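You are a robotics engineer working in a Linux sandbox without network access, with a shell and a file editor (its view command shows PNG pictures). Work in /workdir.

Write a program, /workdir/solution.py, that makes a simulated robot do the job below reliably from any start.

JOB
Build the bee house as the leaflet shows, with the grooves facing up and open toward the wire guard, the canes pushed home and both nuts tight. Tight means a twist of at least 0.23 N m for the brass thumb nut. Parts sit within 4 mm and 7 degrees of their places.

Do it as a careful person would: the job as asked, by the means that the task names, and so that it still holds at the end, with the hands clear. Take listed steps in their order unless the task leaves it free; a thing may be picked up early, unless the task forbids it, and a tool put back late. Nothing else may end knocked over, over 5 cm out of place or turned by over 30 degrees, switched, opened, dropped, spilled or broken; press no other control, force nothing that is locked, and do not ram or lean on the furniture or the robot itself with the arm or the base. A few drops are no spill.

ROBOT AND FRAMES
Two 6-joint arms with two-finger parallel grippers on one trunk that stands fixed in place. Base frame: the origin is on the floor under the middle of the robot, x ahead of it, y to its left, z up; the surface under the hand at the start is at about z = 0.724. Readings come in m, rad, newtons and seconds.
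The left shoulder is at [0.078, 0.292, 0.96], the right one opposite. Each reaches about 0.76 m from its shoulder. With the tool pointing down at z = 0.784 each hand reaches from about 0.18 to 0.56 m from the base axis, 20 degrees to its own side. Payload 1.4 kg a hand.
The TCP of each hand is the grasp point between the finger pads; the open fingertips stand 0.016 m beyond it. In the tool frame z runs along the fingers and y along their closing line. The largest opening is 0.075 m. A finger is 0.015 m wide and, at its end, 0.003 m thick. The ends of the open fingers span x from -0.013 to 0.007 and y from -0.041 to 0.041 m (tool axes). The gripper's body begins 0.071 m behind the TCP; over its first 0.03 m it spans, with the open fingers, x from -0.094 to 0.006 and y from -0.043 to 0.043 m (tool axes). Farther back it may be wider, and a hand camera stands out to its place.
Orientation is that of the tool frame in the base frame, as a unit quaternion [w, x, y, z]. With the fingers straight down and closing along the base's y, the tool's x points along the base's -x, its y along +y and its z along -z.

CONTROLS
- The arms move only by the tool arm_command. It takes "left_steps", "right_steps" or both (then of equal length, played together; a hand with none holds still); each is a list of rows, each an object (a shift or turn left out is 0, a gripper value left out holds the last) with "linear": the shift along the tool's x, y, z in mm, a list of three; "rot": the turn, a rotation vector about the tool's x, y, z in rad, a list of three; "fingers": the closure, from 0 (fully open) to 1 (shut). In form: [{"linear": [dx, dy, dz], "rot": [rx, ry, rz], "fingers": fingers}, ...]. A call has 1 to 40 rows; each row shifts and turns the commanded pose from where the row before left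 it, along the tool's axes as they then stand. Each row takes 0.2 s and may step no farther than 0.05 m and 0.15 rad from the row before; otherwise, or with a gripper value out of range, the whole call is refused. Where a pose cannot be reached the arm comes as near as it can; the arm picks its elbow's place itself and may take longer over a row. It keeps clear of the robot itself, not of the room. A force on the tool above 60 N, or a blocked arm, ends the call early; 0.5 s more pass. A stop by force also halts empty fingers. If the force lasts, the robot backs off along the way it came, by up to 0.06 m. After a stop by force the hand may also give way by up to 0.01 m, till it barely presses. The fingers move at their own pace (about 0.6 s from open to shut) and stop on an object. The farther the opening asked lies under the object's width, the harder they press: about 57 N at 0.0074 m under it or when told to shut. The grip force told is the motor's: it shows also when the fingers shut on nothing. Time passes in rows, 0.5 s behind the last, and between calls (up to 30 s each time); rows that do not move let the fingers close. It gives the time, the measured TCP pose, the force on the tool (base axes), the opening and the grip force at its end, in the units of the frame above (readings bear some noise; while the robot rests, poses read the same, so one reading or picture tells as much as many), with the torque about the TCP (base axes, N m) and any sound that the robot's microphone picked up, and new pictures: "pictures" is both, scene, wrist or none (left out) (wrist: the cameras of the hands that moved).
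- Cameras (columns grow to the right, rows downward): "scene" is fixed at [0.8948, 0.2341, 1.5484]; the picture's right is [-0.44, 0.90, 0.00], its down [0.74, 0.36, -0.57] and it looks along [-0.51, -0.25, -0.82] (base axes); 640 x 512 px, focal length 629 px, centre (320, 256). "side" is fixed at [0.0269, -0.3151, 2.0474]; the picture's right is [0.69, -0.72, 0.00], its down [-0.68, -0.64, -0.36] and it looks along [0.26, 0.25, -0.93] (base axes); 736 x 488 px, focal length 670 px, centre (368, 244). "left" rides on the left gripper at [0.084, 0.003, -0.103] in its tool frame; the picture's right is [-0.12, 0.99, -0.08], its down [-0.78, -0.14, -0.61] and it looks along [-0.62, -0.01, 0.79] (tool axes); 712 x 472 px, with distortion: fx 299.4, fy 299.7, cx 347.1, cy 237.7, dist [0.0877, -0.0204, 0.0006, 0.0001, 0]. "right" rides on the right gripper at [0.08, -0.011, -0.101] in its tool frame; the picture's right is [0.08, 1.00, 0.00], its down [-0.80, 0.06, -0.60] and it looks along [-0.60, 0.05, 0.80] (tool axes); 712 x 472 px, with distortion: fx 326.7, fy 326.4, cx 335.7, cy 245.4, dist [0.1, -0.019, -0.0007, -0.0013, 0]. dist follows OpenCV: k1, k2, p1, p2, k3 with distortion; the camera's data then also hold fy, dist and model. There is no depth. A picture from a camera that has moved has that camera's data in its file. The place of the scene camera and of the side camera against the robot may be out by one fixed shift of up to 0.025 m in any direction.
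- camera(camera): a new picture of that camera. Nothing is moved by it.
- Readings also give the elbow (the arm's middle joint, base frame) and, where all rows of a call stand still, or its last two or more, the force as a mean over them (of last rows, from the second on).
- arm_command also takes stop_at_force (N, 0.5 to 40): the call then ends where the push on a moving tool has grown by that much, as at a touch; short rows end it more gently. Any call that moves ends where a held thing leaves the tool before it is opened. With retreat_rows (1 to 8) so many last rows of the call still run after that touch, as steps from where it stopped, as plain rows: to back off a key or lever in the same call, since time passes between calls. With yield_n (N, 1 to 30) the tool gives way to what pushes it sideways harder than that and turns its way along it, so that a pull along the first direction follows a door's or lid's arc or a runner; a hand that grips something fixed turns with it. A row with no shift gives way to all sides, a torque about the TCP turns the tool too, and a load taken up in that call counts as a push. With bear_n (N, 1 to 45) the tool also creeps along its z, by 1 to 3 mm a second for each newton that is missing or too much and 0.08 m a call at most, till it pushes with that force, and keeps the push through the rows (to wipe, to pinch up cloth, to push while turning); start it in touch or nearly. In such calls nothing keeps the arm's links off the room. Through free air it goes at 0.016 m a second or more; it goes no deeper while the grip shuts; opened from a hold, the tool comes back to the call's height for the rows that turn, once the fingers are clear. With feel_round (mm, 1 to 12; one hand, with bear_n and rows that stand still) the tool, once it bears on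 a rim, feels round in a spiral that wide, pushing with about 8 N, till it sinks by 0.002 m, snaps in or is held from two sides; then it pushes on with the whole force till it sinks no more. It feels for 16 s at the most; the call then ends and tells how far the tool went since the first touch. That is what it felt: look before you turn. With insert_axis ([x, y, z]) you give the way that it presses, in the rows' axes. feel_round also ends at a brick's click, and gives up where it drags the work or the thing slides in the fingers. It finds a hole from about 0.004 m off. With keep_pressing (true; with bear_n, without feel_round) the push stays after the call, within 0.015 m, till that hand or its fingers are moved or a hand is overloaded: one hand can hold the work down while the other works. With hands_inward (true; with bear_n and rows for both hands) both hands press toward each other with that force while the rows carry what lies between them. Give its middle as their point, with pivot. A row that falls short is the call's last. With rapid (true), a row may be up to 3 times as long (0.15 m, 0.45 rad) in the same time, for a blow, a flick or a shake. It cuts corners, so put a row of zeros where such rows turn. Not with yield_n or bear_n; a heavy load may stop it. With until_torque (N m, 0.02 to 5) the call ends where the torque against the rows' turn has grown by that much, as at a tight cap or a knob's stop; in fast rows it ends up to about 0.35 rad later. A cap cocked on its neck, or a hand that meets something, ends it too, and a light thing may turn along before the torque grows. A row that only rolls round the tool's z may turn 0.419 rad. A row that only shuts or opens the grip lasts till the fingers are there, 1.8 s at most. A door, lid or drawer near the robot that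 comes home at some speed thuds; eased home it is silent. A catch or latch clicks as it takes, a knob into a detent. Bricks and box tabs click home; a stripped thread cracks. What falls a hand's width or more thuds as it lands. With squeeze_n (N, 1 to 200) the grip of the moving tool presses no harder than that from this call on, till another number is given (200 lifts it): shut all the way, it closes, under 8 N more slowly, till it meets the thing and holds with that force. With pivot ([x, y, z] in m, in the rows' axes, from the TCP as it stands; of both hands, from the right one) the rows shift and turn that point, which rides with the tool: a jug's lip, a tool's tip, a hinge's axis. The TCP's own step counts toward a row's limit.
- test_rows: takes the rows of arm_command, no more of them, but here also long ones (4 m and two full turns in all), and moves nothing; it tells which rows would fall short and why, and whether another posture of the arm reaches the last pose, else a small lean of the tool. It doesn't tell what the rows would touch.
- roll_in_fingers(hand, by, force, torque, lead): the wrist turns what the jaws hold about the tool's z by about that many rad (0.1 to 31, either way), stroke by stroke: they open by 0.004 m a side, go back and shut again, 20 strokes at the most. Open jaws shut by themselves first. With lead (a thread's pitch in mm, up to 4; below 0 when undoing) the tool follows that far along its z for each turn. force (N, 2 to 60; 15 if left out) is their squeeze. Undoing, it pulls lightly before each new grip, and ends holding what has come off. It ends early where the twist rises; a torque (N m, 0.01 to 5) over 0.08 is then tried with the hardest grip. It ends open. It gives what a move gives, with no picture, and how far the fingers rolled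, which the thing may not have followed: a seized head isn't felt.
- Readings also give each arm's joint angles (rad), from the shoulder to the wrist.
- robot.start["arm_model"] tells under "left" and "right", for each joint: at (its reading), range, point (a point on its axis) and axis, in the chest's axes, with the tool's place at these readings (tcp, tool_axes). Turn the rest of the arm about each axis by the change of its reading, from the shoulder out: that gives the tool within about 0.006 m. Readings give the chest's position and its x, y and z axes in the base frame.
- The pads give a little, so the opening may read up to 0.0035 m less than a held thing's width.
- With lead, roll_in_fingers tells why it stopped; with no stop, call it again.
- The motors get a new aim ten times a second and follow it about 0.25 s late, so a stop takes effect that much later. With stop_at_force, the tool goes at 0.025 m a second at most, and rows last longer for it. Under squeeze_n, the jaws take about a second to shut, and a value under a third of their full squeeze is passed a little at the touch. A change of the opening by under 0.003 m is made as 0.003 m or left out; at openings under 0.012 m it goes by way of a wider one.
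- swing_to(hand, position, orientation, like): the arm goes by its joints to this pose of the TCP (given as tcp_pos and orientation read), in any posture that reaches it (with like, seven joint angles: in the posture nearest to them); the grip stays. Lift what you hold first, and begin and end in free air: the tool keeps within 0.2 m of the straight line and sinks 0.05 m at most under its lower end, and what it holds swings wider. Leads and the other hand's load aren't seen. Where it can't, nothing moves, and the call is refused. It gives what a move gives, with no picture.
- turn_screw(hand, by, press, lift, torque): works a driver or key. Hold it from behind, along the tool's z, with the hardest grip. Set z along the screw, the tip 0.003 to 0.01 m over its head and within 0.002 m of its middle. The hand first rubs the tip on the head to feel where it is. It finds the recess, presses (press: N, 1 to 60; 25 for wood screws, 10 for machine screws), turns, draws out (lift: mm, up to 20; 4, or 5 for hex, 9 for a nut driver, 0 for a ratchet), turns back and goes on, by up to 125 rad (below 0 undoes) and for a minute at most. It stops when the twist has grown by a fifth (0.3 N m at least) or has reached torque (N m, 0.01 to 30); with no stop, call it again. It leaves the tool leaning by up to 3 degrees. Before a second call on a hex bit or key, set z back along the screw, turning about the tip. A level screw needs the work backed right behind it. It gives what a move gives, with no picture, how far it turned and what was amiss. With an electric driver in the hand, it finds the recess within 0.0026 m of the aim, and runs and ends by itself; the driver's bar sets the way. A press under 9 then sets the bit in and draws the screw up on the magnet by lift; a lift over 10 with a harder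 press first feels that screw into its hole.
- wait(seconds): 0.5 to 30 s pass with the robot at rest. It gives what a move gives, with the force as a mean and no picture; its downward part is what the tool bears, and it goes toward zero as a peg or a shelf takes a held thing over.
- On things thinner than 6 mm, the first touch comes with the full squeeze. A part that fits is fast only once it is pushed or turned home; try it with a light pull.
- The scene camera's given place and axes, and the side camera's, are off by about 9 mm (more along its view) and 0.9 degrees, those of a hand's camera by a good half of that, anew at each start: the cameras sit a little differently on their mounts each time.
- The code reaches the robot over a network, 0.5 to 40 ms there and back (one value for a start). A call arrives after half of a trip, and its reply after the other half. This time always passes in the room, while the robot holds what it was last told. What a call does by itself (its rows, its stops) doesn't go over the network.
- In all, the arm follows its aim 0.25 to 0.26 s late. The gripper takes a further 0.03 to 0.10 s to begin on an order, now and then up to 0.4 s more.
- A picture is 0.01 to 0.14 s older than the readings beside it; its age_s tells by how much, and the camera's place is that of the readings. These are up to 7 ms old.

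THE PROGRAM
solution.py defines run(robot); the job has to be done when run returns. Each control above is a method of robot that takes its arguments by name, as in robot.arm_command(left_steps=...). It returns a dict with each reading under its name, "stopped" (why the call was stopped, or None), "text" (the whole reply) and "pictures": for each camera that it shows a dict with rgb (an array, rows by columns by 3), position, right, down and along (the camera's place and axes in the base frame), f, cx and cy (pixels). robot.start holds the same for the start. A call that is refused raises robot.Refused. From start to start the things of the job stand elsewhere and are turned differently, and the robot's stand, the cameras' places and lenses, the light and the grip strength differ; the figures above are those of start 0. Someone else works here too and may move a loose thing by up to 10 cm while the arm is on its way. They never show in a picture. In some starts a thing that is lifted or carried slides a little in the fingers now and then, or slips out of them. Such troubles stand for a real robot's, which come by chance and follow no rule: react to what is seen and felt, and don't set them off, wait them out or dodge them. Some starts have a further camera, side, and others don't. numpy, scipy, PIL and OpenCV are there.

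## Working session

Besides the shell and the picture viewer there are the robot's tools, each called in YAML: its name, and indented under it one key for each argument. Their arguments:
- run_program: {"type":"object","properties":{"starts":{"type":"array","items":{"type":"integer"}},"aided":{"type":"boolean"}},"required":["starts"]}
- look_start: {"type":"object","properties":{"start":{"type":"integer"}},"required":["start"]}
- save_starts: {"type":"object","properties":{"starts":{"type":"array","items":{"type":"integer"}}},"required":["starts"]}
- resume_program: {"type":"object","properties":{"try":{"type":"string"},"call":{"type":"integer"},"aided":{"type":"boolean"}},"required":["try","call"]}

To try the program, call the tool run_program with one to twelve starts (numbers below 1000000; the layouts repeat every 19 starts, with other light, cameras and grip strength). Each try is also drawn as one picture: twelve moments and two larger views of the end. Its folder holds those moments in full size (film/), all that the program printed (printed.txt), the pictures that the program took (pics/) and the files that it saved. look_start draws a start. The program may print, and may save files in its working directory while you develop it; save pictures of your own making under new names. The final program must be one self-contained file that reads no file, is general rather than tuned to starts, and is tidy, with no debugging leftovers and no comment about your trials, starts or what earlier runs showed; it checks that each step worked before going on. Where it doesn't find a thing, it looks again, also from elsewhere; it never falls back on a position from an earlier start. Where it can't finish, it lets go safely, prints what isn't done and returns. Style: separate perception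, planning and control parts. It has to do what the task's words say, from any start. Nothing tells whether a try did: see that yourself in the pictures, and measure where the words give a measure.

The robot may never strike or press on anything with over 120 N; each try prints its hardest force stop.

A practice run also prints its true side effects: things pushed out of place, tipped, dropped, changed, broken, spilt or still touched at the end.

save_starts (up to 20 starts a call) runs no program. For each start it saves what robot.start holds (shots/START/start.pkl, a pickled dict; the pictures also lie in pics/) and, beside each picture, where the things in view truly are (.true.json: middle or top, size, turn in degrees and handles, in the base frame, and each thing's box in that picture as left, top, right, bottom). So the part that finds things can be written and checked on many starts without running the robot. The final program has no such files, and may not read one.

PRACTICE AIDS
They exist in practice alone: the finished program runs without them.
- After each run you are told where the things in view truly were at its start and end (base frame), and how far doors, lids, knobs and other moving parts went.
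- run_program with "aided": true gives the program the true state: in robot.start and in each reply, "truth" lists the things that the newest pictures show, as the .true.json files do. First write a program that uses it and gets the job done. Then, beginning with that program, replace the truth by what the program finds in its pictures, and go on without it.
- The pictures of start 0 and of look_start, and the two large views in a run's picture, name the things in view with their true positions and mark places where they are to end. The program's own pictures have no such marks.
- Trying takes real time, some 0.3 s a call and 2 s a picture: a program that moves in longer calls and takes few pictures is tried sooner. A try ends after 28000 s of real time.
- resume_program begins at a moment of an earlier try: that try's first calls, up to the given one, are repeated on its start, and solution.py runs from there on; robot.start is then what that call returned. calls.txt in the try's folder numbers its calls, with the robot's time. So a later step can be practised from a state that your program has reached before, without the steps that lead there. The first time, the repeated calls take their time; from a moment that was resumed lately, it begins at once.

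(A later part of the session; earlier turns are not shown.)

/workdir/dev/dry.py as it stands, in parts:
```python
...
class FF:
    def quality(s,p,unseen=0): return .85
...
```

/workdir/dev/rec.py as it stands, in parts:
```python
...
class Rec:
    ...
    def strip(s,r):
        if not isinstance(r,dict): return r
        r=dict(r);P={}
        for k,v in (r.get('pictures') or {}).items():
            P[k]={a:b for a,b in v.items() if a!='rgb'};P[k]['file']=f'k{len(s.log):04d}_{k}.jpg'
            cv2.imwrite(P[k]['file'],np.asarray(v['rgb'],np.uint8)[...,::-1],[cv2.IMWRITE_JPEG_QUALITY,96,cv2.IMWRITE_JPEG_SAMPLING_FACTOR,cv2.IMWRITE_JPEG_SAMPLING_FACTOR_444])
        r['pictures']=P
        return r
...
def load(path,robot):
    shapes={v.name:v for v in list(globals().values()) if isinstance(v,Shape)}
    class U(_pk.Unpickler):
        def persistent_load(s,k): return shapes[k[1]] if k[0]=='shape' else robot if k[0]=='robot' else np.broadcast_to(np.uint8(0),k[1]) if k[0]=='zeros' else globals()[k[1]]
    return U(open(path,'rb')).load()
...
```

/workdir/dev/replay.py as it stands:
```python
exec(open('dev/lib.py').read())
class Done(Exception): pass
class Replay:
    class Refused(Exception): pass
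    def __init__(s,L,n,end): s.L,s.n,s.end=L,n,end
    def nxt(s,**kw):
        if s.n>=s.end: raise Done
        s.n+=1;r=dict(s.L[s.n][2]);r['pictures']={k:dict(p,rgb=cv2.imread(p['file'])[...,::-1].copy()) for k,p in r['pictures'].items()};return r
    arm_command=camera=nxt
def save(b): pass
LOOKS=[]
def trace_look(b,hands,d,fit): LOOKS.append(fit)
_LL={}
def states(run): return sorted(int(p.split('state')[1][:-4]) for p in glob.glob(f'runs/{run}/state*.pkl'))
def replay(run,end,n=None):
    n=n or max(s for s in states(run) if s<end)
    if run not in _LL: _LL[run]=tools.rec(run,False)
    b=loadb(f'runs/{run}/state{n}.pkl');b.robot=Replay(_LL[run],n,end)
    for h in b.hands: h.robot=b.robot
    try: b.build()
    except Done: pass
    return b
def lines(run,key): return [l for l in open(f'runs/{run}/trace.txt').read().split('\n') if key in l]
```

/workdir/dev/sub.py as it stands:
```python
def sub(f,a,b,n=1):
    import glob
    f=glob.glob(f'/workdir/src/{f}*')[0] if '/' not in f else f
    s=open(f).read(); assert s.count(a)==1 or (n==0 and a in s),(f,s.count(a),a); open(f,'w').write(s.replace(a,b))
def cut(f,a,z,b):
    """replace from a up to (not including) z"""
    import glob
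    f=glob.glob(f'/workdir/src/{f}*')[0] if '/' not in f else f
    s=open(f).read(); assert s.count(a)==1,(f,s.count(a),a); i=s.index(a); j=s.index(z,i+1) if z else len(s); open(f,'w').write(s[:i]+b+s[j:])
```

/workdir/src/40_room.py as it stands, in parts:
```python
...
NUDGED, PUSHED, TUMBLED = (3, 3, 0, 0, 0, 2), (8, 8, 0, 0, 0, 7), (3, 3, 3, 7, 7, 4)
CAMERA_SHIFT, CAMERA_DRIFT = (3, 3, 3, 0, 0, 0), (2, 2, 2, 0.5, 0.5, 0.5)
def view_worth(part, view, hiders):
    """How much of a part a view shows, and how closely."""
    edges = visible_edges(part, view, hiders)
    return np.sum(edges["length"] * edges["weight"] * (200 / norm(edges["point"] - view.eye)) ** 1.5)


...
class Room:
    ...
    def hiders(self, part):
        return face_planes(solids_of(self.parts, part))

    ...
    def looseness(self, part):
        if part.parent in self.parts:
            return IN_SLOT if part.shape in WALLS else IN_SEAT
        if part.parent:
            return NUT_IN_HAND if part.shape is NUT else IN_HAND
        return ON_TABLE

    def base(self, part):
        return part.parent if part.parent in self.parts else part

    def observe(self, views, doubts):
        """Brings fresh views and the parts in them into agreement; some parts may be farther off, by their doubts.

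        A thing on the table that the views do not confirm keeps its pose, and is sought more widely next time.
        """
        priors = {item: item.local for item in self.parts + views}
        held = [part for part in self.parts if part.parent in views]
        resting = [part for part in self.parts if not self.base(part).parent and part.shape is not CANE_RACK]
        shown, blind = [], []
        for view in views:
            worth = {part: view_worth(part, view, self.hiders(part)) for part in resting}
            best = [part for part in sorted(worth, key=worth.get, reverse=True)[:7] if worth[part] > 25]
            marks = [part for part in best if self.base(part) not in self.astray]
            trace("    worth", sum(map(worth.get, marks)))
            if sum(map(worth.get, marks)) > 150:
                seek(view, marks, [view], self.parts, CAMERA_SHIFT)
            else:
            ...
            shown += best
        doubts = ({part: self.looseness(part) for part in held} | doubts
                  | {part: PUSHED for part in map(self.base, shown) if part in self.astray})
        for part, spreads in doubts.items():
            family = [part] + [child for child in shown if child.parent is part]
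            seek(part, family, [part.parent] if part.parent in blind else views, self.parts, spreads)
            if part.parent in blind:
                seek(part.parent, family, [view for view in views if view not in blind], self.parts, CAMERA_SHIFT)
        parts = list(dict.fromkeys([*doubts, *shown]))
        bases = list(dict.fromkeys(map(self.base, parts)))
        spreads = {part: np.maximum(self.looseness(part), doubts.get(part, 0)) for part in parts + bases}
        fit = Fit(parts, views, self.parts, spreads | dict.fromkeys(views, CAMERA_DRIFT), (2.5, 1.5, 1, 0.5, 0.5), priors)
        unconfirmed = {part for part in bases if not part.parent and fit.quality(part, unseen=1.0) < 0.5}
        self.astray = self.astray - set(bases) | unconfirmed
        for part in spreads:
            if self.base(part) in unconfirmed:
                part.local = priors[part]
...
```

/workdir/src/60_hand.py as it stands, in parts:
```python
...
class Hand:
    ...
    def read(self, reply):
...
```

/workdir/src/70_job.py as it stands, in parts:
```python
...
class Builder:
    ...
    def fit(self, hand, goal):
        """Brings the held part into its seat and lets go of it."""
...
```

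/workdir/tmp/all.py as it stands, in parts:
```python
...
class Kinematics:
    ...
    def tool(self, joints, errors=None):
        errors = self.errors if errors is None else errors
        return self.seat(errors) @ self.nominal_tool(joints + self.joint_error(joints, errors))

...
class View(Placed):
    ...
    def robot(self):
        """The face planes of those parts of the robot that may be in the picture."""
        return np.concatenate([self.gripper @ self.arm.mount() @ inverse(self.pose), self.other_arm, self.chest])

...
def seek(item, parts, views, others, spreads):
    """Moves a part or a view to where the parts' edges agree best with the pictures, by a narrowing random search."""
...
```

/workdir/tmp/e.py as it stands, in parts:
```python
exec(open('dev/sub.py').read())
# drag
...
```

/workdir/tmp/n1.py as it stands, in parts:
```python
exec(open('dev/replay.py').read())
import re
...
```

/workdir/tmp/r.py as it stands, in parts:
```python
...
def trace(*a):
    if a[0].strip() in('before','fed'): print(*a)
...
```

View /workdir/runs/051_start81/film.png

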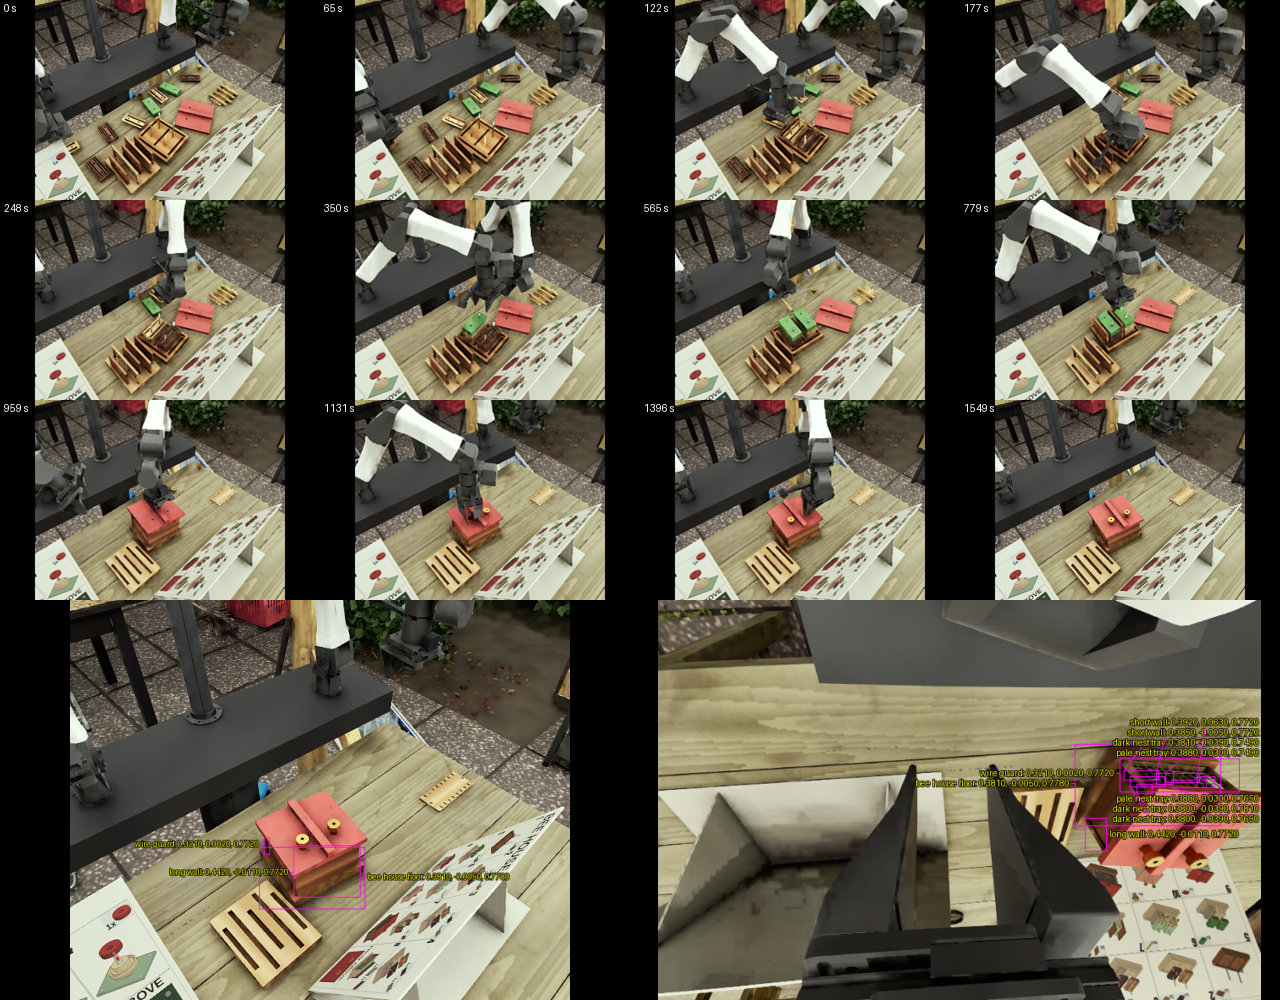

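```bash
cd /workdir; cat > tmp/st.py <<'E'
import sys,glob,pickle,re,collections
for d in sorted(glob.glob(f'/workdir/runs/{sys.argv[1]}*')):
    L=pickle.load(open(d+'/rec.pkl','rb'))
    for i,(n,kw,r) in enumerate(L[1:],1):
        t=r.get('text','');ex=[l for l in t.split('\n') if l.strip() and not re.match(r'^(clock|left_|right_|chest|pic|\s*\{|\w+ picture)',l)]
        if ex or r.get('stopped'): print(d[-8:],i,r.get('stopped'),' / '.join(ex)[:230])
E
python3 tmp/st.py 051 | head -50; ./tr 051_start81 | awk '$1>=300 && $1<=378' | grep -v -E 'worth|trim' | cut -c1-150 | sed -n '1,14p;40,70p'
```

```text
_start81 1 None left joints allow a turn about the tool's z of: [2.618, -1.571] / right joints allow a turn about the tool's z of: [0.873, -3.491]
_start81 2 None left joints allow a turn about the tool's z of: [2.269, -1.92] / right joints allow a turn about the tool's z of: [1.92, -2.443]
_start81 3 None left joints allow a turn about the tool's z of: [1.92, -2.269] / right joints allow a turn about the tool's z of: [1.571, -2.618]
_start81 4 None left joints allow a turn about the tool's z of: [3.316, -0.873] / right joints allow a turn about the tool's z of: [2.793, -1.396]
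_start81 5 None left joints allow a turn about the tool's z of: [1.92, -2.269] / right joints allow a turn about the tool's z of: [1.396, -2.793]
_start81 6 None left joints allow a turn about the tool's z of: [0.873, -3.316] / right joints allow a turn about the tool's z of: [1.571, -2.443]
_start81 7 None left joints allow a turn about the tool's z of: [1.745, -2.618] / right joints allow a turn about the tool's z of: [0.524, -3.665]
_start81 8 None left joints allow a turn about the tool's z of: [2.094, -2.094] / right joints allow a turn about the tool's z of: [1.571, -2.793]
_start81 9 None right joints allow a turn about the tool's z of: [3.316, -0.175]
_start81 10 None right joints allow a turn about the tool's z of: [0.873, -0.175]
_start81 11 None right joints allow a turn about the tool's z of: [0.873, -0.175]
_start81 12 None right joints allow a turn about the tool's z of: [3.491, -0.175]
_start81 13 None right joints allow a turn about the tool's z of: [3.316, -0.873]
_start81 14 None right joints allow a turn about the tool's z of: [3.316, -0.873]
_start81 15 None right joints allow a turn about the tool's z of: [3.316, -0.873]
_start81 16 None right joints allow a turn about the tool's z of: [3.316, -0.873]
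_start81 17 None right joints allow a turn about the tool's z of: [3.316, -0.873]
_start81 18 None right joints allow a turn about the tool's z of: [3.316, -0.873]
_start81 19 None right joints allow a turn about the tool's z of: [3.316, -0.873]
_start81 20 None right joints allow a turn about the tool's z of: [3.316, -0.873]
_start81 21 None right joints allow a turn about the tool's z of: [3.316, -0.873]
_start81 22 None right joints allow a turn about the tool's z of: [3.316, -0.873]
_start81 23 None right joints allow a turn about the tool's z of: [3.316, -0.873]
_start81 24 None right joints allow a turn about the tool's z of: [3.316, -0.873]
_start81 25 None right joints allow a turn about the tool's z of: [1.571, -2.618]
_start81 26 None right joints allow a turn about the tool's z of: [1.745, -2.269]
_start81 27 None right joints allow a turn about the tool's z of: [1.745, -2.443]
_start81 28 None right joints allow a turn about the tool's z of: [1.745, -2.618]
_start81 29 None right joints allow a turn about the tool's z of: [0.175, -0.873]
_start81 30 None right joints allow a turn about the tool's z of: [0.175, -0.873]
_start81 31 None right joints allow a turn about the tool's z of: [0.175, -1.047]
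_start81 32 None right joints allow a turn about the tool's z of: [0.175, -1.222]
_start81 33 None right joints allow a turn about the tool's z of: [0.175, -1.222]
_start81 34 None right joints allow a turn about the tool's z of: [0.175, -4.014]
_start81 35 None right joints allow a turn about the tool's z of: [0.175, -4.014]
_start81 36 None right joints allow a turn about the tool's z of: [0.175, -0.873]
_start81 37 None right joints allow a turn about the tool's z of: [1.745, -2.443]
_start81 38 None right joints allow a turn about the tool's z of: [1.745, -2.443]
_start81 39 None right joints allow a turn about the tool's z of: [1.745, -2.443]
_start81 40 None right joints allow a turn about the tool's z of: [1.745, -2.443]
_start81 41 None right joints allow a turn about the tool's z of: [0.0, -4.014]
_start81 42 None right joints allow a turn about the tool's z of: [0.175, -4.014]
_start81 43 None right joints allow a turn about the tool's z of: [0.175, -4.014]
_start81 44 None right joints allow a turn about the tool's z of: [0.175, -4.014]
_start81 45 None right joints allow a turn about the tool's z of: [0.175, -4.014]
_start81 46 None right joints allow a turn about the tool's z of: [0.175, -4.014]
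_start81 47 None right joints allow a turn about the tool's z of: [0.175, -4.014]
_start81 48 None right joints allow a turn about the tool's z of: [0.175, -4.014]
_start81 49 None right joints allow a turn about the tool's z of: [0.0, -4.014]
_start81 50 None right joints allow a turn about the tool's z of: [0.175, -4.014]
300     look l [-0.02 -0.03 -1.0] *roof:0.86/351
300 PLAN roof left 0.17 [289.0 359.3 101.7] [-8.1 -0.00 20.0]
301     look l [0.02 -0.29 -0.45] *roof:0.90/285 nuut:0.85/54
302    at grip [-0.10 1.8 0.33]
303    width 17.40
307     look l [-3.6 -1.8 0.40] r [2.0 1.3 0.61] *roof:0.75/564 *flor:0.54/119 wird:0.32/175 lend:0.84/37 shll:0.62/120
307    hover [-5.2 -6.6 2.6 -0.27 0.25 -0.72] grasp [-7.2 0.12 31.0 -0.14 20.1 0.39]
309     look l [-5.3 -2.7 0.12] r [2.4 0.87 0.50] *roof:0.75/565 *flor:0.57/135 wird:0.44/157 wack:0.82/96 lend:0.77/32
309    before [-1.2 -1.6 1.00 2.4 0.39 -0.04]
311    fed 0 7.88 [0.85 -0.21 0.00] [-0.50 -1.7 5.1]
314     look l [-3.3 -1.0 0.68] r [1.3 0.11 1.4] *roof:0.77/559 *flor:0.53/140 wird:0.32/145 wack:0.82/84 lend:0.83/35
314    before [0.86 -0.44 2.6 -0.41 0.23 -0.23]
316    fed 1 8.71 [2.1 0.05 0.00] [-0.10 -0.20 3.0]
319    fed 2 8.55 [1.7 0.08 0.00] [-0.40 -0.90 5.0]
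375    release -0.50 0.35 [0.49 0.66 0.00] [-1.6 -0.90 -1.3]
378     look l [1.2 -2.5 -0.04] r [1.2 0.92 0.37] *flor:0.81/120 *roof:0.82/533 wack:0.91/140 lend:0.85/33 wird:0.72/66
378    placed 0.82 [0.88 0.67 0.41 0.22 -0.05 0.21]
378 PLAN nut left 0.35 [250.9 214.4 27.3] [0.00 -90.0 0.00]Traceback (most recent call last):
  File "/workdir/tmp/st.py", line 6, in <module>
    if ex or r.get('stopped'): print(d[-8:],i,r.get('stopped'),' / '.join(ex)[:230])
                               ~~~~~^^^^^^^^^^^^^^^^^^^^^^^^^^^^^^^^^^^^^^^^^^^^^^^^
BrokenPipeError: [Errno 32] Broken pipe
```

```bash
cd /workdir; sed -i "s/^\(.*\)re.match(r'^(clock|/\1re.match(r'^(\\\\w+ joints allow|clock|/" tmp/st.py; python3 tmp/st.py 051 2>&1 | head -40; ./tr 051_start81 | awk '$1>=319 && $1<=375' | grep -v -E 'worth|trim' | cut -c1-130; ./ov 051_start81 0.65 o0314_l o0314_r
```

```text
_start81 138 stopped in row 7 (left hand): the held thing left the tool; the commanded pose is now the measured one stopped in row 7 (left hand): the held thing left the tool; the commanded pose is now the measured one
_start81 309 None taken
_start81 314 None taken
_start81 325 None taken
_start81 336 None taken
_start81 347 None taken
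_start81 358 None taken
_start81 369 None taken
_start81 378 None taken
_start81 386 None taken
_start81 392 None taken
_start81 401 None taken
_start81 407 None taken
_start84 325 None taken
_start84 330 None taken
_start84 339 None taken
_start84 348 None taken
_start84 354 None taken
_start84 363 None taken
_start84 369 None taken
_start87 13 None taken
_start87 20 stopped in row 5 (right hand): the held thing left the tool; the commanded pose is now the measured one stopped in row 5 (right hand): the held thing left the tool; the commanded pose is now the measured one
_start87 88 None taken
_start87 360 None taken
_start87 366 None taken
_start87 384 None taken
_start87 390 None taken
_start87 391 None left hand out of reach, approached as far as the arm can: row 40 (row 40: the arm would meet the robot's body; short by 0.008 m and 0.0 rad)
_start87 401 None taken
_start87 406 None taken
_start87 415 None taken
_start91 88 None right hand out of reach, approached as far as the arm can: row 23 (row 23: joint 4 at its end (1 is at the shoulder); short by 0.021 m and 0.105 rad)
_start91 321 None taken
_start91 322 None taken
_start91 323 None taken
_start91 337 None taken
_start91 338 None taken
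_start91 339 None taken
_start91 345 None taken
_start91 359 stopped in row 5 (right hand): the held thing left the tool; the commanded pose is now the measured one stopped in row 5 (right hand): the held thing left the tool; the commanded pose is now the measured one
319    fed 2 8.55 [1.7 0.08 0.00] [-0.40 -0.90 5.0]
322    fed 3 8.46 [2.1 1.0 0.00] [-1.6 1.3 1.7]
325     look l [-3.3 -1.0 -0.04] r [3.5 1.3 0.73] *roof:0.75/564 *flor:0.73/115 wird:0.65/168 wack:0.81/94 lend:0.79/36
325    before [2.9 0.33 -0.70 -1.5 -0.27 -0.06]
327    fed 4 7.68 [1.0 -0.28 0.00] [-0.20 -0.60 1.7]
330    fed 5 7.78 [2.8 -0.50 0.00] [-0.20 -1.2 3.5]
333    fed 6 7.70 [1.4 1.3 0.00] [-0.40 0.20 0.80]
336     look l [-3.3 -2.2 0.50] r [1.6 0.79 0.21] *roof:0.77/562 *flor:0.53/136 wird:0.34/134 wack:0.82/94 lend:0.83/34
336    before [-0.77 -2.2 0.23 1.3 0.32 0.13]
338    fed 7 8.46 [0.73 -0.77 0.00] [0.20 -1.1 3.4]
341    fed 8 8.43 [2.8 0.38 0.00] [-0.70 0.60 0.60]
344    fed 9 8.28 [-0.33 1.1 0.00] [0.00 -1.1 2.0]
347     look l [-3.5 -1.4 0.24] r [3.2 2.3 -0.54] *roof:0.76/561 *flor:0.54/115 wird:0.61/168 wack:0.80/97 lend:0.78/35
347    before [4.0 8.0 -0.63 -1.3 0.13 0.16]
349    fed 10 8.09 [1.9 -0.51 0.00] [-0.90 -0.60 2.5]
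352    fed 11 8.27 [2.2 2.2 0.00] [0.40 -1.0 2.9]
355    fed 12 7.88 [0.40 -1.3 0.00] [-0.10 -1.5 3.2]
358     look l [-2.4 -2.7 -0.17] r [3.4 2.5 -0.42] *roof:0.77/565 *flor:0.56/115 wird:0.65/164 wack:0.83/85 lend:0.83/36
358    before [1.0 0.42 -0.52 -0.42 0.24 0.33]
360    fed 13 7.66 [4.3 -1.0 0.00] [0.00 -1.5 2.3]
363    fed 14 7.33 [0.12 2.1 0.00] [0.00 -1.4 1.3]
366    fed 15 7.53 [2.2 -2.8 0.00] [0.40 -1.2 2.2]
369     look l [0.93 -2.9 -0.52] r [1.1 1.4 0.09] *roof:0.86/564 *flor:0.60/112 wird:0.31/166 wack:0.90/78 lend:0.81/34
369    before [1.6 -5.9 1.4 0.11 0.28 -0.16]
371    fed 16 6.95 [3.4 1.9 0.00] [0.60 -1.2 3.4]
374    fed 17 0.77 [-0.97 0.55 0.00] [-0.20 -1.1 -2.1]
375    release -0.50 0.35 [0.49 0.66 0.00] [-1.6 -0.90 -1.3]
```

View /workdir/tmp/a.png

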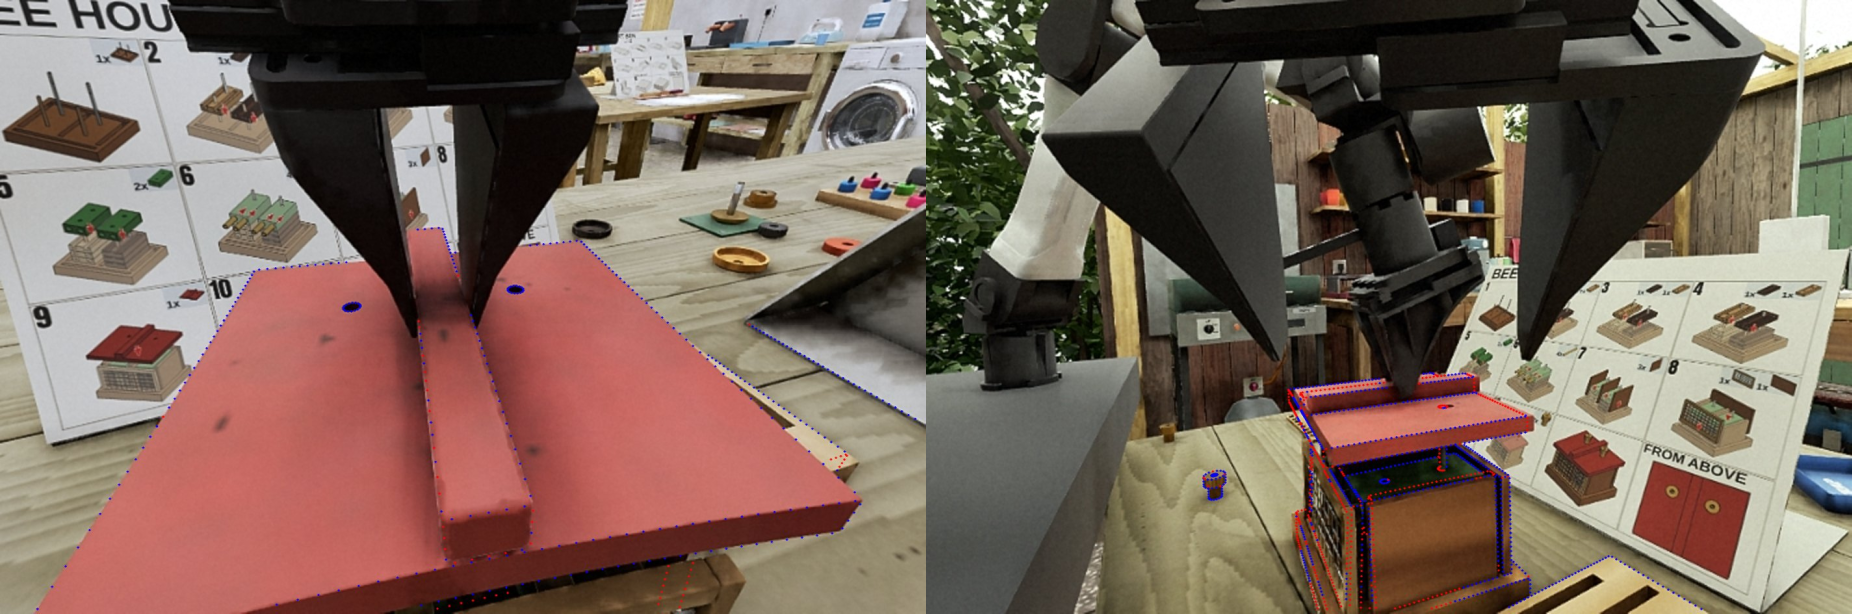

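```bash
cd /workdir; ./ov 051_start81 1.3 o0307_r:540:520:1020:944 o0314_r:540:520:1020:944 o0369_r:540:520:1020:944 o0307_l:500:700:1424:944 o0378_r:540:520:1020:944; ./tr 051_start81 | awk '$1>=304 && $1<=314' | grep -E 'worth|trim'; for r in 051_start84 051_start87 051_start91 050_start61 050_start67; do echo $r; ./tr $r | grep -B1 -A8 -E '\*roof.*\*flor' | grep -v -E 'worth|trim' | head -9 | cut -c1-150; done
```

```text
305     trim r [0.49 -0.50 -0.03] [0.05 -0.90 -0.01]
306     trim l [1.6 -2.7 2.2] [0.59 -0.35 -0.21]
307     trim r [-0.16 1.2 -0.90] [-0.38 -0.03 0.17]
307     worth 193.96
307     worth 1003.39
309     worth 323.27
309     worth 925.09
310     trim l [0.48 -0.52 0.52] [0.04 -0.16 -0.42]
314     worth 305.33
314     worth 928.35
051_start84
323     look r [0.48 -0.68 0.43] l [1.9 -0.81 1.2] *roof:0.83/523 *flor:0.78/48 wack:0.86/135 nuut:0.75/46 wird:0.67/160
323    hover [1.3 -0.99 -0.57 -0.60 -0.05 -0.00] grasp [-5.3 -0.38 30.5 -0.34 0.11 -0.52]
325     look r [0.42 -0.80 0.52] l [1.6 -0.60 1.2] *roof:0.83/535 *flor:0.74/42 wack:0.85/132 nuut:0.75/52 wird:0.64/134
325    before [-0.42 -1.7 -1.1 -0.14 -0.08 -0.18]
327    fed 0 5.85 [-0.37 -0.11 0.00] [0.50 -1.1 0.10]
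330     look r [0.39 -0.23 0.79] l [1.3 -0.44 1.1] *roof:0.84/529 *flor:0.75/50 wack:0.85/131 nuut:0.77/47 wird:0.64/136
330    before [0.31 -0.16 1.8 0.08 0.35 -0.10]
332    fed 1 6.89 [-0.80 0.58 0.00] [0.50 0.70 2.1]
335    fed 2 1.34 [0.18 -0.63 0.00] [-0.50 0.40 -2.0]
051_start87
358     look r [-1.0 1.7 0.24] l [1.9 -0.63 0.50] *roof:0.85/518 *flor:0.76/71 wird:0.71/281 wack:0.50/96 lend:0.84/29
358    hover [-1.2 2.6 4.0 0.35 0.56 0.46] grasp [-8.2 -0.36 30.6 0.03 20.1 -0.02]
360     look r [-0.98 1.5 0.30] l [2.0 -0.63 0.62] *roof:0.88/542 *flor:0.77/72 wird:0.72/258 wack:0.59/92 lend:0.84/29
360    before [-0.19 1.4 -1.0 -0.09 -0.04 0.05]
362    fed 0 0.28 [0.26 0.54 0.00] [-0.80 0.30 -1.5]
363    release -0.50 0.36 [-0.58 -0.10 0.00] [-2.6 -1.5 -0.20]
366     look r [-0.69 0.32 0.13] l [1.7 -0.29 0.62] *flor:0.81/91 *roof:0.82/630 wack:0.61/119 wird:0.56/67 lend:0.80/30
366    placed 0.82 [0.21 -0.62 0.50 0.07 0.12 -0.17]
051_start91
319     look r [0.56 0.44 0.41] l [-0.08 0.01 0.08] *roof:0.78/553 *flor:0.76/154 wird:0.81/166 wack:0.76/61 shll:0.73/126
319    hover [1.6 2.1 2.9 -0.24 0.56 0.60] grasp [-8.9 -0.22 30.4 -0.33 29.8 -0.47]
321     look r [-3.4 0.37 -0.29] l [0.82 -0.63 -0.65] *roof:0.69/555 *flor:0.46/173 wird:0.37/145 wack:0.67/57 shll:0.53/120
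323     look r [0.12 0.22 1.4] l [-0.22 1.4 1.3] *roof:0.79/554 *flor:0.35/153 wird:0.36/144 wack:0.72/47 shll:0.37/120
324     look l [0.34 -0.74 1.8] wack:0.40/110 lend:0.47/37
325     look l [0.18 0.88 -0.24] wack:0.58/122 lend:0.39/37
325 detect floor 0 []
--
335     look r [-1.3 -0.08 0.76] l [0.03 -0.69 -0.15] *roof:0.79/551 *flor:0.75/149 wack:0.49/46 wird:0.80/165 shll:0.73/124
050_start61
262     look r [0.63 -0.75 1.4] l [-0.79 -0.95 -0.49] *roof:0.79/441 *flor:0.78/65 wird:0.81/130 cack:0.82/129 cack:0.72/96
262    hover [1.6 -2.6 4.4 -0.27 0.74 0.22] grasp [-12.8 -0.44 31.5 -0.41 50.4 -0.15]
264     look r [0.13 0.07 0.87] l [-0.84 -0.53 -0.68] *roof:0.81/445 *flor:0.68/59 wird:0.73/168 cack:0.60/42 cack:0.58/91
264    before [-0.49 -0.23 0.05 -0.13 0.17 0.25]
266    fed 0 0.25 [-0.36 -0.78 0.00] [-1.5 -2.0 -1.2]
267    release -0.50 0.60 [-1.1 0.59 0.00] [-0.10 -0.70 -1.3]
270     look r [0.55 -0.20 1.2] l [-0.66 0.01 -0.30] *flor:0.76/65 *roof:0.77/522 wack:0.85/120 wird:0.68/48 nuut:0.63/29
270    placed 0.77 [-0.49 -1.0 0.14 0.07 -0.08 0.09]
050_start67
318     look l [-1.4 0.29 -1.9] r [0.72 -0.09 0.80] *roof:0.82/521 *flor:0.76/105 wack:0.82/102 lend:0.83/27 wird:0.71/164
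318    hover [7.0 -7.4 -1.0 0.67 1.7 -1.2] grasp [-4.5 1.0 28.3 -0.16 0.01 0.37]
320     look l [-1.2 -0.66 -1.5] r [1.3 0.23 0.84] *roof:0.82/520 *flor:0.76/106 wack:0.82/115 wird:0.73/124 shll:0.75/121
320    before [-5.0 1.9 4.1 -0.29 -0.89 0.17]
322    fed 0 -2.51 [-1.0 -0.08 0.00] [2.2 -1.5 -0.80]
323    release -0.50 -0.33 [-1.7 -0.44 0.00] [-0.30 -0.40 -1.0]
326     look l [-0.45 -0.42 -0.52] r [0.97 0.06 0.35] *flor:0.76/113 *roof:0.76/514 wack:0.84/144 wird:0.71/69 shll:0.67/55
326    placed 0.76 [0.22 0.80 0.32 0.10 -0.05 0.18]
```

View /workdir/tmp/a.png

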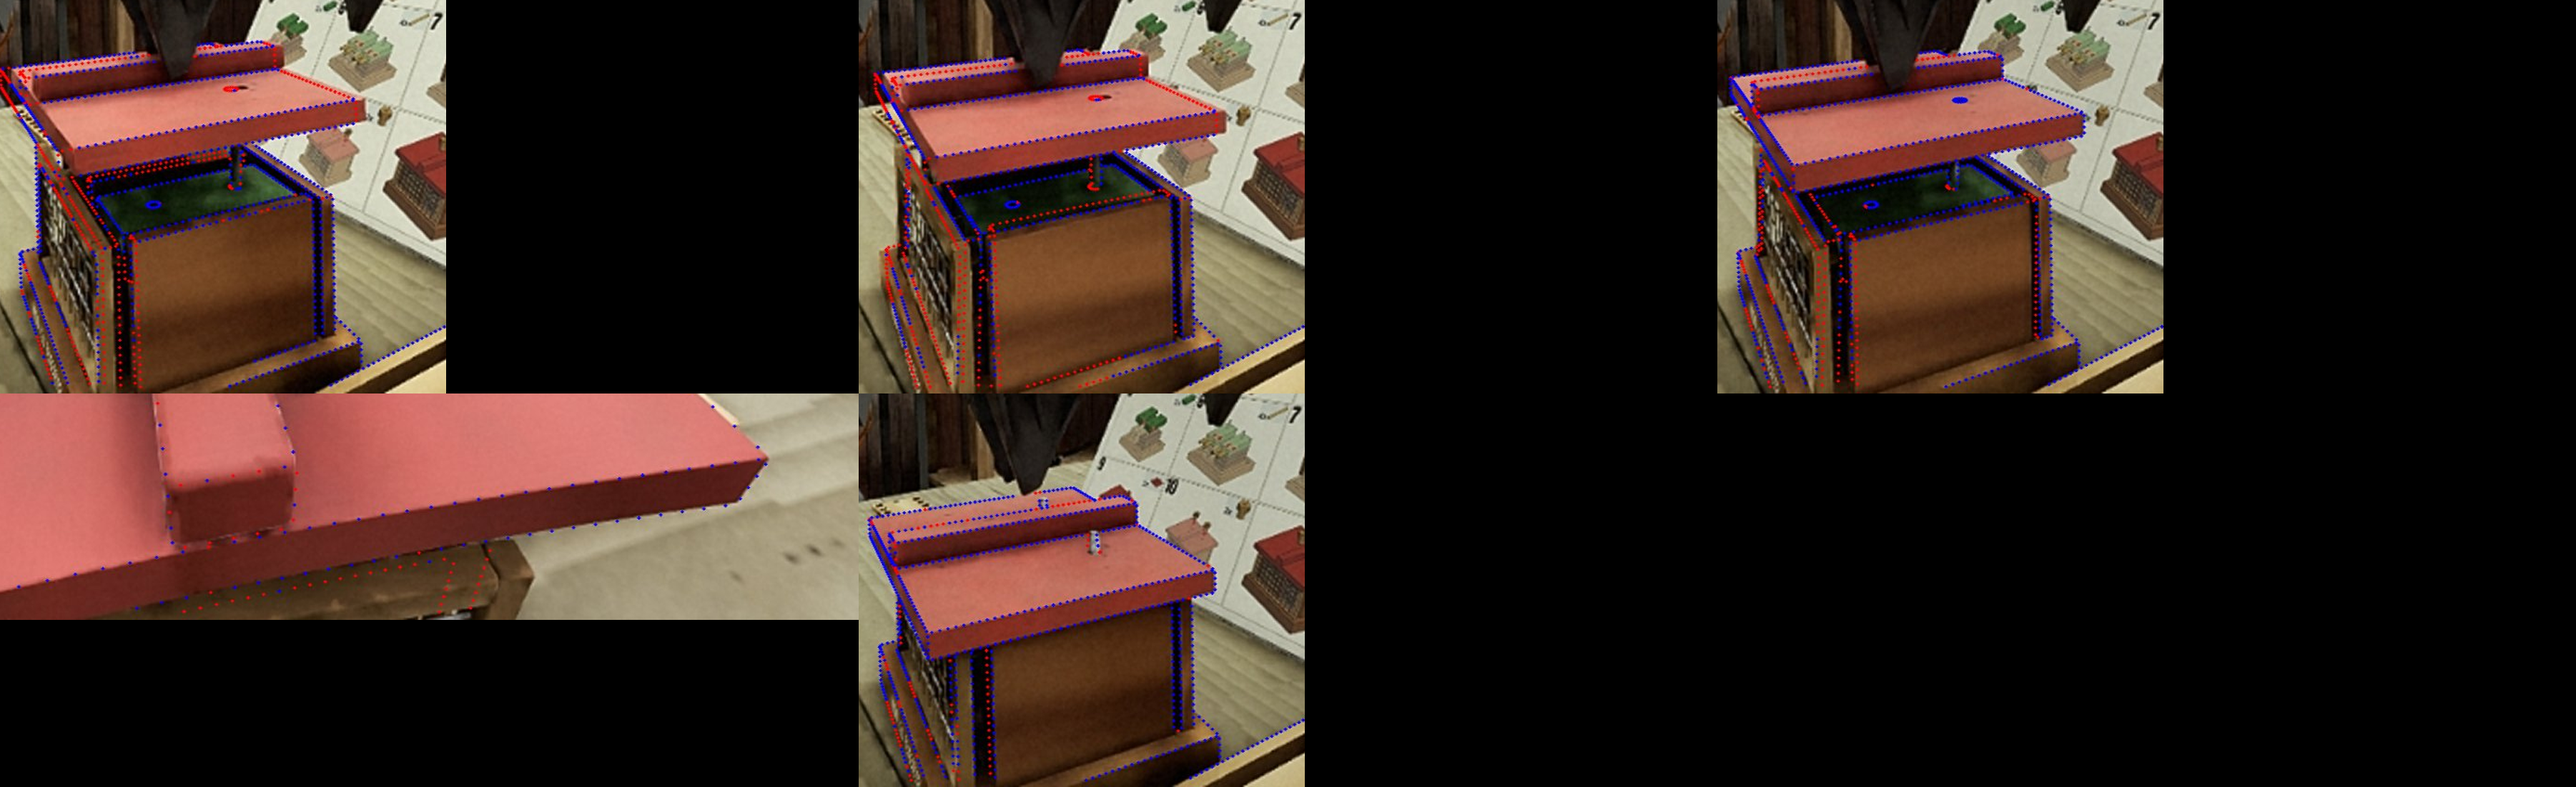

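```bash
cd /workdir; cat > tmp/w.py <<'E'
import glob,re,collections,numpy as np
D=collections.defaultdict(list)
for f in glob.glob('runs/05[01]*/trace.txt'):
    w=[]
    for l in open(f):
        if 'worth' in l: w.append(float(l.split()[-1]))
        elif ' look ' in l:
            m=re.findall(r'\*(\w+)',l);D[(len(w),tuple(m))].append(w);w=[]
for k,v in sorted(D.items()): print(k,len(v),np.percentile(v,[0,10,50,100],axis=0).T.round().tolist())
E
python3 tmp/w.py
```

```text
(1, ()) 133 [[0.0, 142.0, 1340.0, 3244.0]]
(1, ('cack',)) 49 [[473.0, 763.0, 1380.0, 2604.0]]
(1, ('cack', 'flor')) 16 [[1216.0, 1419.0, 2036.0, 3253.0]]
(1, ('cane',)) 26 [[667.0, 815.0, 1278.0, 2017.0]]
(1, ('cane', 'flor')) 54 [[1206.0, 1373.0, 1807.0, 2462.0]]
(1, ('daay',)) 67 [[387.0, 1185.0, 2587.0, 4711.0]]
(1, ('daay', 'flor')) 24 [[1031.0, 2148.0, 2673.0, 3900.0]]
(1, ('flor',)) 98 [[1064.0, 1601.0, 2178.0, 3362.0]]
(1, ('flor', 'cack')) 14 [[1809.0, 1884.0, 2251.0, 3704.0]]
(1, ('flor', 'cane')) 47 [[1972.0, 2020.0, 2267.0, 2842.0]]
(1, ('flor', 'daay')) 21 [[2655.0, 2989.0, 3482.0, 4380.0]]
(1, ('flor', 'loll')) 7 [[1946.0, 2138.0, 2662.0, 3323.0]]
(1, ('flor', 'nuut')) 131 [[1497.0, 1620.0, 1993.0, 2250.0]]
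(1, ('flor', 'paay')) 21 [[2111.0, 2357.0, 3414.0, 4262.0]]
(1, ('flor', 'shll')) 18 [[1868.0, 1965.0, 2705.0, 3221.0]]
(1, ('flor', 'wird')) 8 [[1988.0, 1990.0, 2501.0, 2845.0]]
(1, ('loll',)) 6 [[580.0, 749.0, 1228.0, 1665.0]]
(1, ('loll', 'flor')) 18 [[906.0, 1329.0, 2325.0, 3451.0]]
(1, ('nuut',)) 39 [[131.0, 131.0, 433.0, 1644.0]]
(1, ('paay',)) 52 [[390.0, 1219.0, 2201.0, 5020.0]]
(1, ('paay', 'flor')) 24 [[1593.0, 1843.0, 2544.0, 3714.0]]
(1, ('roof',)) 15 [[0.0, 355.0, 1144.0, 1787.0]]
(1, ('shll',)) 18 [[1503.0, 1796.0, 2326.0, 3117.0]]
(1, ('shll', 'flor')) 54 [[893.0, 1495.0, 2554.0, 3737.0]]
(1, ('wird',)) 6 [[1098.0, 1254.0, 1567.0, 2173.0]]
(1, ('wird', 'flor')) 18 [[1249.0, 1407.0, 2146.0, 2708.0]]
(2, ('cane', 'flor')) 6 [[1902.0, 1916.0, 1970.0, 2266.0], [1007.0, 1031.0, 1077.0, 1115.0]]
(2, ('flor', 'cane')) 1 [[2760.0, 2760.0, 2760.0, 2760.0], [1104.0, 1104.0, 1104.0, 1104.0]]
(2, ('flor', 'nuut')) 12 [[1022.0, 1170.0, 1689.0, 2129.0], [821.0, 827.0, 928.0, 1025.0]]
(2, ('flor', 'roof')) 6 [[1199.0, 1294.0, 1483.0, 2117.0], [739.0, 807.0, 913.0, 1033.0]]
(2, ('nuut', 'flor')) 27 [[715.0, 768.0, 1346.0, 1868.0], [753.0, 771.0, 901.0, 1006.0]]
(2, ('roof', 'flor')) 23 [[0.0, 82.0, 259.0, 1499.0], [0.0, 161.0, 886.0, 1305.0]]
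```

```bash
cd /workdir; cat > tmp/ed.py <<'E'
exec(open('dev/sub.py').read())
cut('40','        shown, blind = [], []','        parts = list(dict.fromkeys([*doubts, *shown]))','''        shown, sighted = [], []
        for view in views:
            worth = {part: view_worth(part, view, self.hiders(part)) for part in resting}
            best = [part for part in sorted(worth, key=worth.get, reverse=True)[:7] if worth[part] > 25]
            marks = [part for part in best if self.base(part) not in self.astray]
            witnessed = len(views) > 1 and any(part.parent is view for part in held)
            trace("    worth", sum(map(worth.get, marks)))
            if sum(map(worth.get, marks)) > (650 if witnessed else 150):
                seek(view, marks, [view], self.parts, CAMERA_SHIFT)
                sighted.append(view)
            shown += best
        doubts = ({part: self.looseness(part) for part in held} | doubts
                  | {part: PUSHED for part in map(self.base, shown) if part in self.astray})
        for part, spreads in doubts.items():
            family = [part] + [child for child in shown if child.parent is part]
            placed_by_witness = part in held and sighted and part.parent not in sighted
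            seek(part, family, [part.parent] if placed_by_witness else sighted or views, self.parts, spreads)
            if placed_by_witness:
                seek(part.parent, family, sighted, self.parts, CAMERA_SHIFT)
''')
E
python3 tmp/ed.py; cat > tmp/r.py <<'E'
exec(open('dev/replay.py').read())
def trace(*a):
    if a[0].strip() in('hover','before','fed','SETBACK'): print(*a)
    if a[0].strip()=='worth': print(round(a[1]),end=' ')
def trace_look(b,hs,d,fit): print(b.robot.n,*[(h.pose-h.arm.tool(h.joints))[:3,3] for h in hs],*[f'{p.shape.name}:{fit.quality(p):.2f}' for p in fit.parts[:4]])
b=replay(sys.argv[1],int(sys.argv[2]),int(sys.argv[3]))
E
./py tmp/r.py 051_start81 359 292 > tmp/o1 & ./py tmp/r.py 051_start91 321 313; wait; grep -v fed tmp/o1 | tail -15;  ./ov 051_start91 0.65 o0321_l o0321_r
```

```text
1086 314 [ 1.34 -0.31  0.39] roof:0.80 nut:0.74
259 914 319 [0.41 0.23 0.51] [-0.01  0.14  0.01] roof:0.78 floor:0.75 wire guard:0.80 wall rack:0.75
   hover [ 1.42  2.21  3.01 -0.34  0.53  0.52] grasp [-8.81 -0.56 30.39 -0.17 29.9  -0.32]
295 810 321 [ 0.47 -0.08  0.66] [0.02 0.36 0.17] roof:0.79 floor:0.73 wire guard:0.74 wall rack:0.72
   before [ 0.79  1.45  0.77 -0.11 -0.03  0.04]
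1114 301 [-0.06 -0.19 -0.47] roof:0.89 nut:0.83
194 1026 307 [ 0.71 -1.09 -0.25] [0.28 0.64 0.54] roof:0.87 floor:0.76 wire guard:0.76 leaflet stand:0.86
   hover [ 2.15 -4.9   1.8   0.28  0.24 -0.63] grasp [-7.15  0.15 30.98 -0.16 20.09  0.37]
276 956 309 [-0.4  -2.05  0.02] [0.25 0.95 0.65] roof:0.87 floor:0.79 wire guard:0.76 wall rack:0.90
   before [7.77 0.56 0.71 0.56 0.29 0.01]
279 967 314 [ 0.47 -0.85 -0.01] [0.16 0.84 0.39] roof:0.86 floor:0.79 wire guard:0.78 wall rack:0.91
   before [ 9.79  1.5   1.53 -1.7   0.06 -0.2 ]
273 937 325 [ 0.6  -0.7  -0.02] [-0.07  0.82  0.66] roof:0.87 floor:0.78 wire guard:0.75 wall rack:0.90
   before [ 9.3   0.78 -0.93 -1.42 -0.13  0.14]
272 927 336 [ 0.44 -0.91  0.18] [0.07 0.76 0.73] roof:0.86 floor:0.76 wire guard:0.73 wall rack:0.90
   before [ 7.59  0.53 -0.55 -0.28  0.35  0.15]
283 933 347 [ 0.34 -0.64  0.27] [-0.01  0.83  0.77] roof:0.86 floor:0.79 wire guard:0.74 wall rack:0.90
   before [ 7.83  4.13 -1.13 -1.73  0.14  0.27]
296 916 358 [-0.92 -2.11  0.16] [0.25 1.14 1.01] roof:0.86 floor:0.76 wire guard:0.70 wall rack:0.91
   before [ 1.82 -4.81 -0.52 -0.55  0.08  0.38]
```

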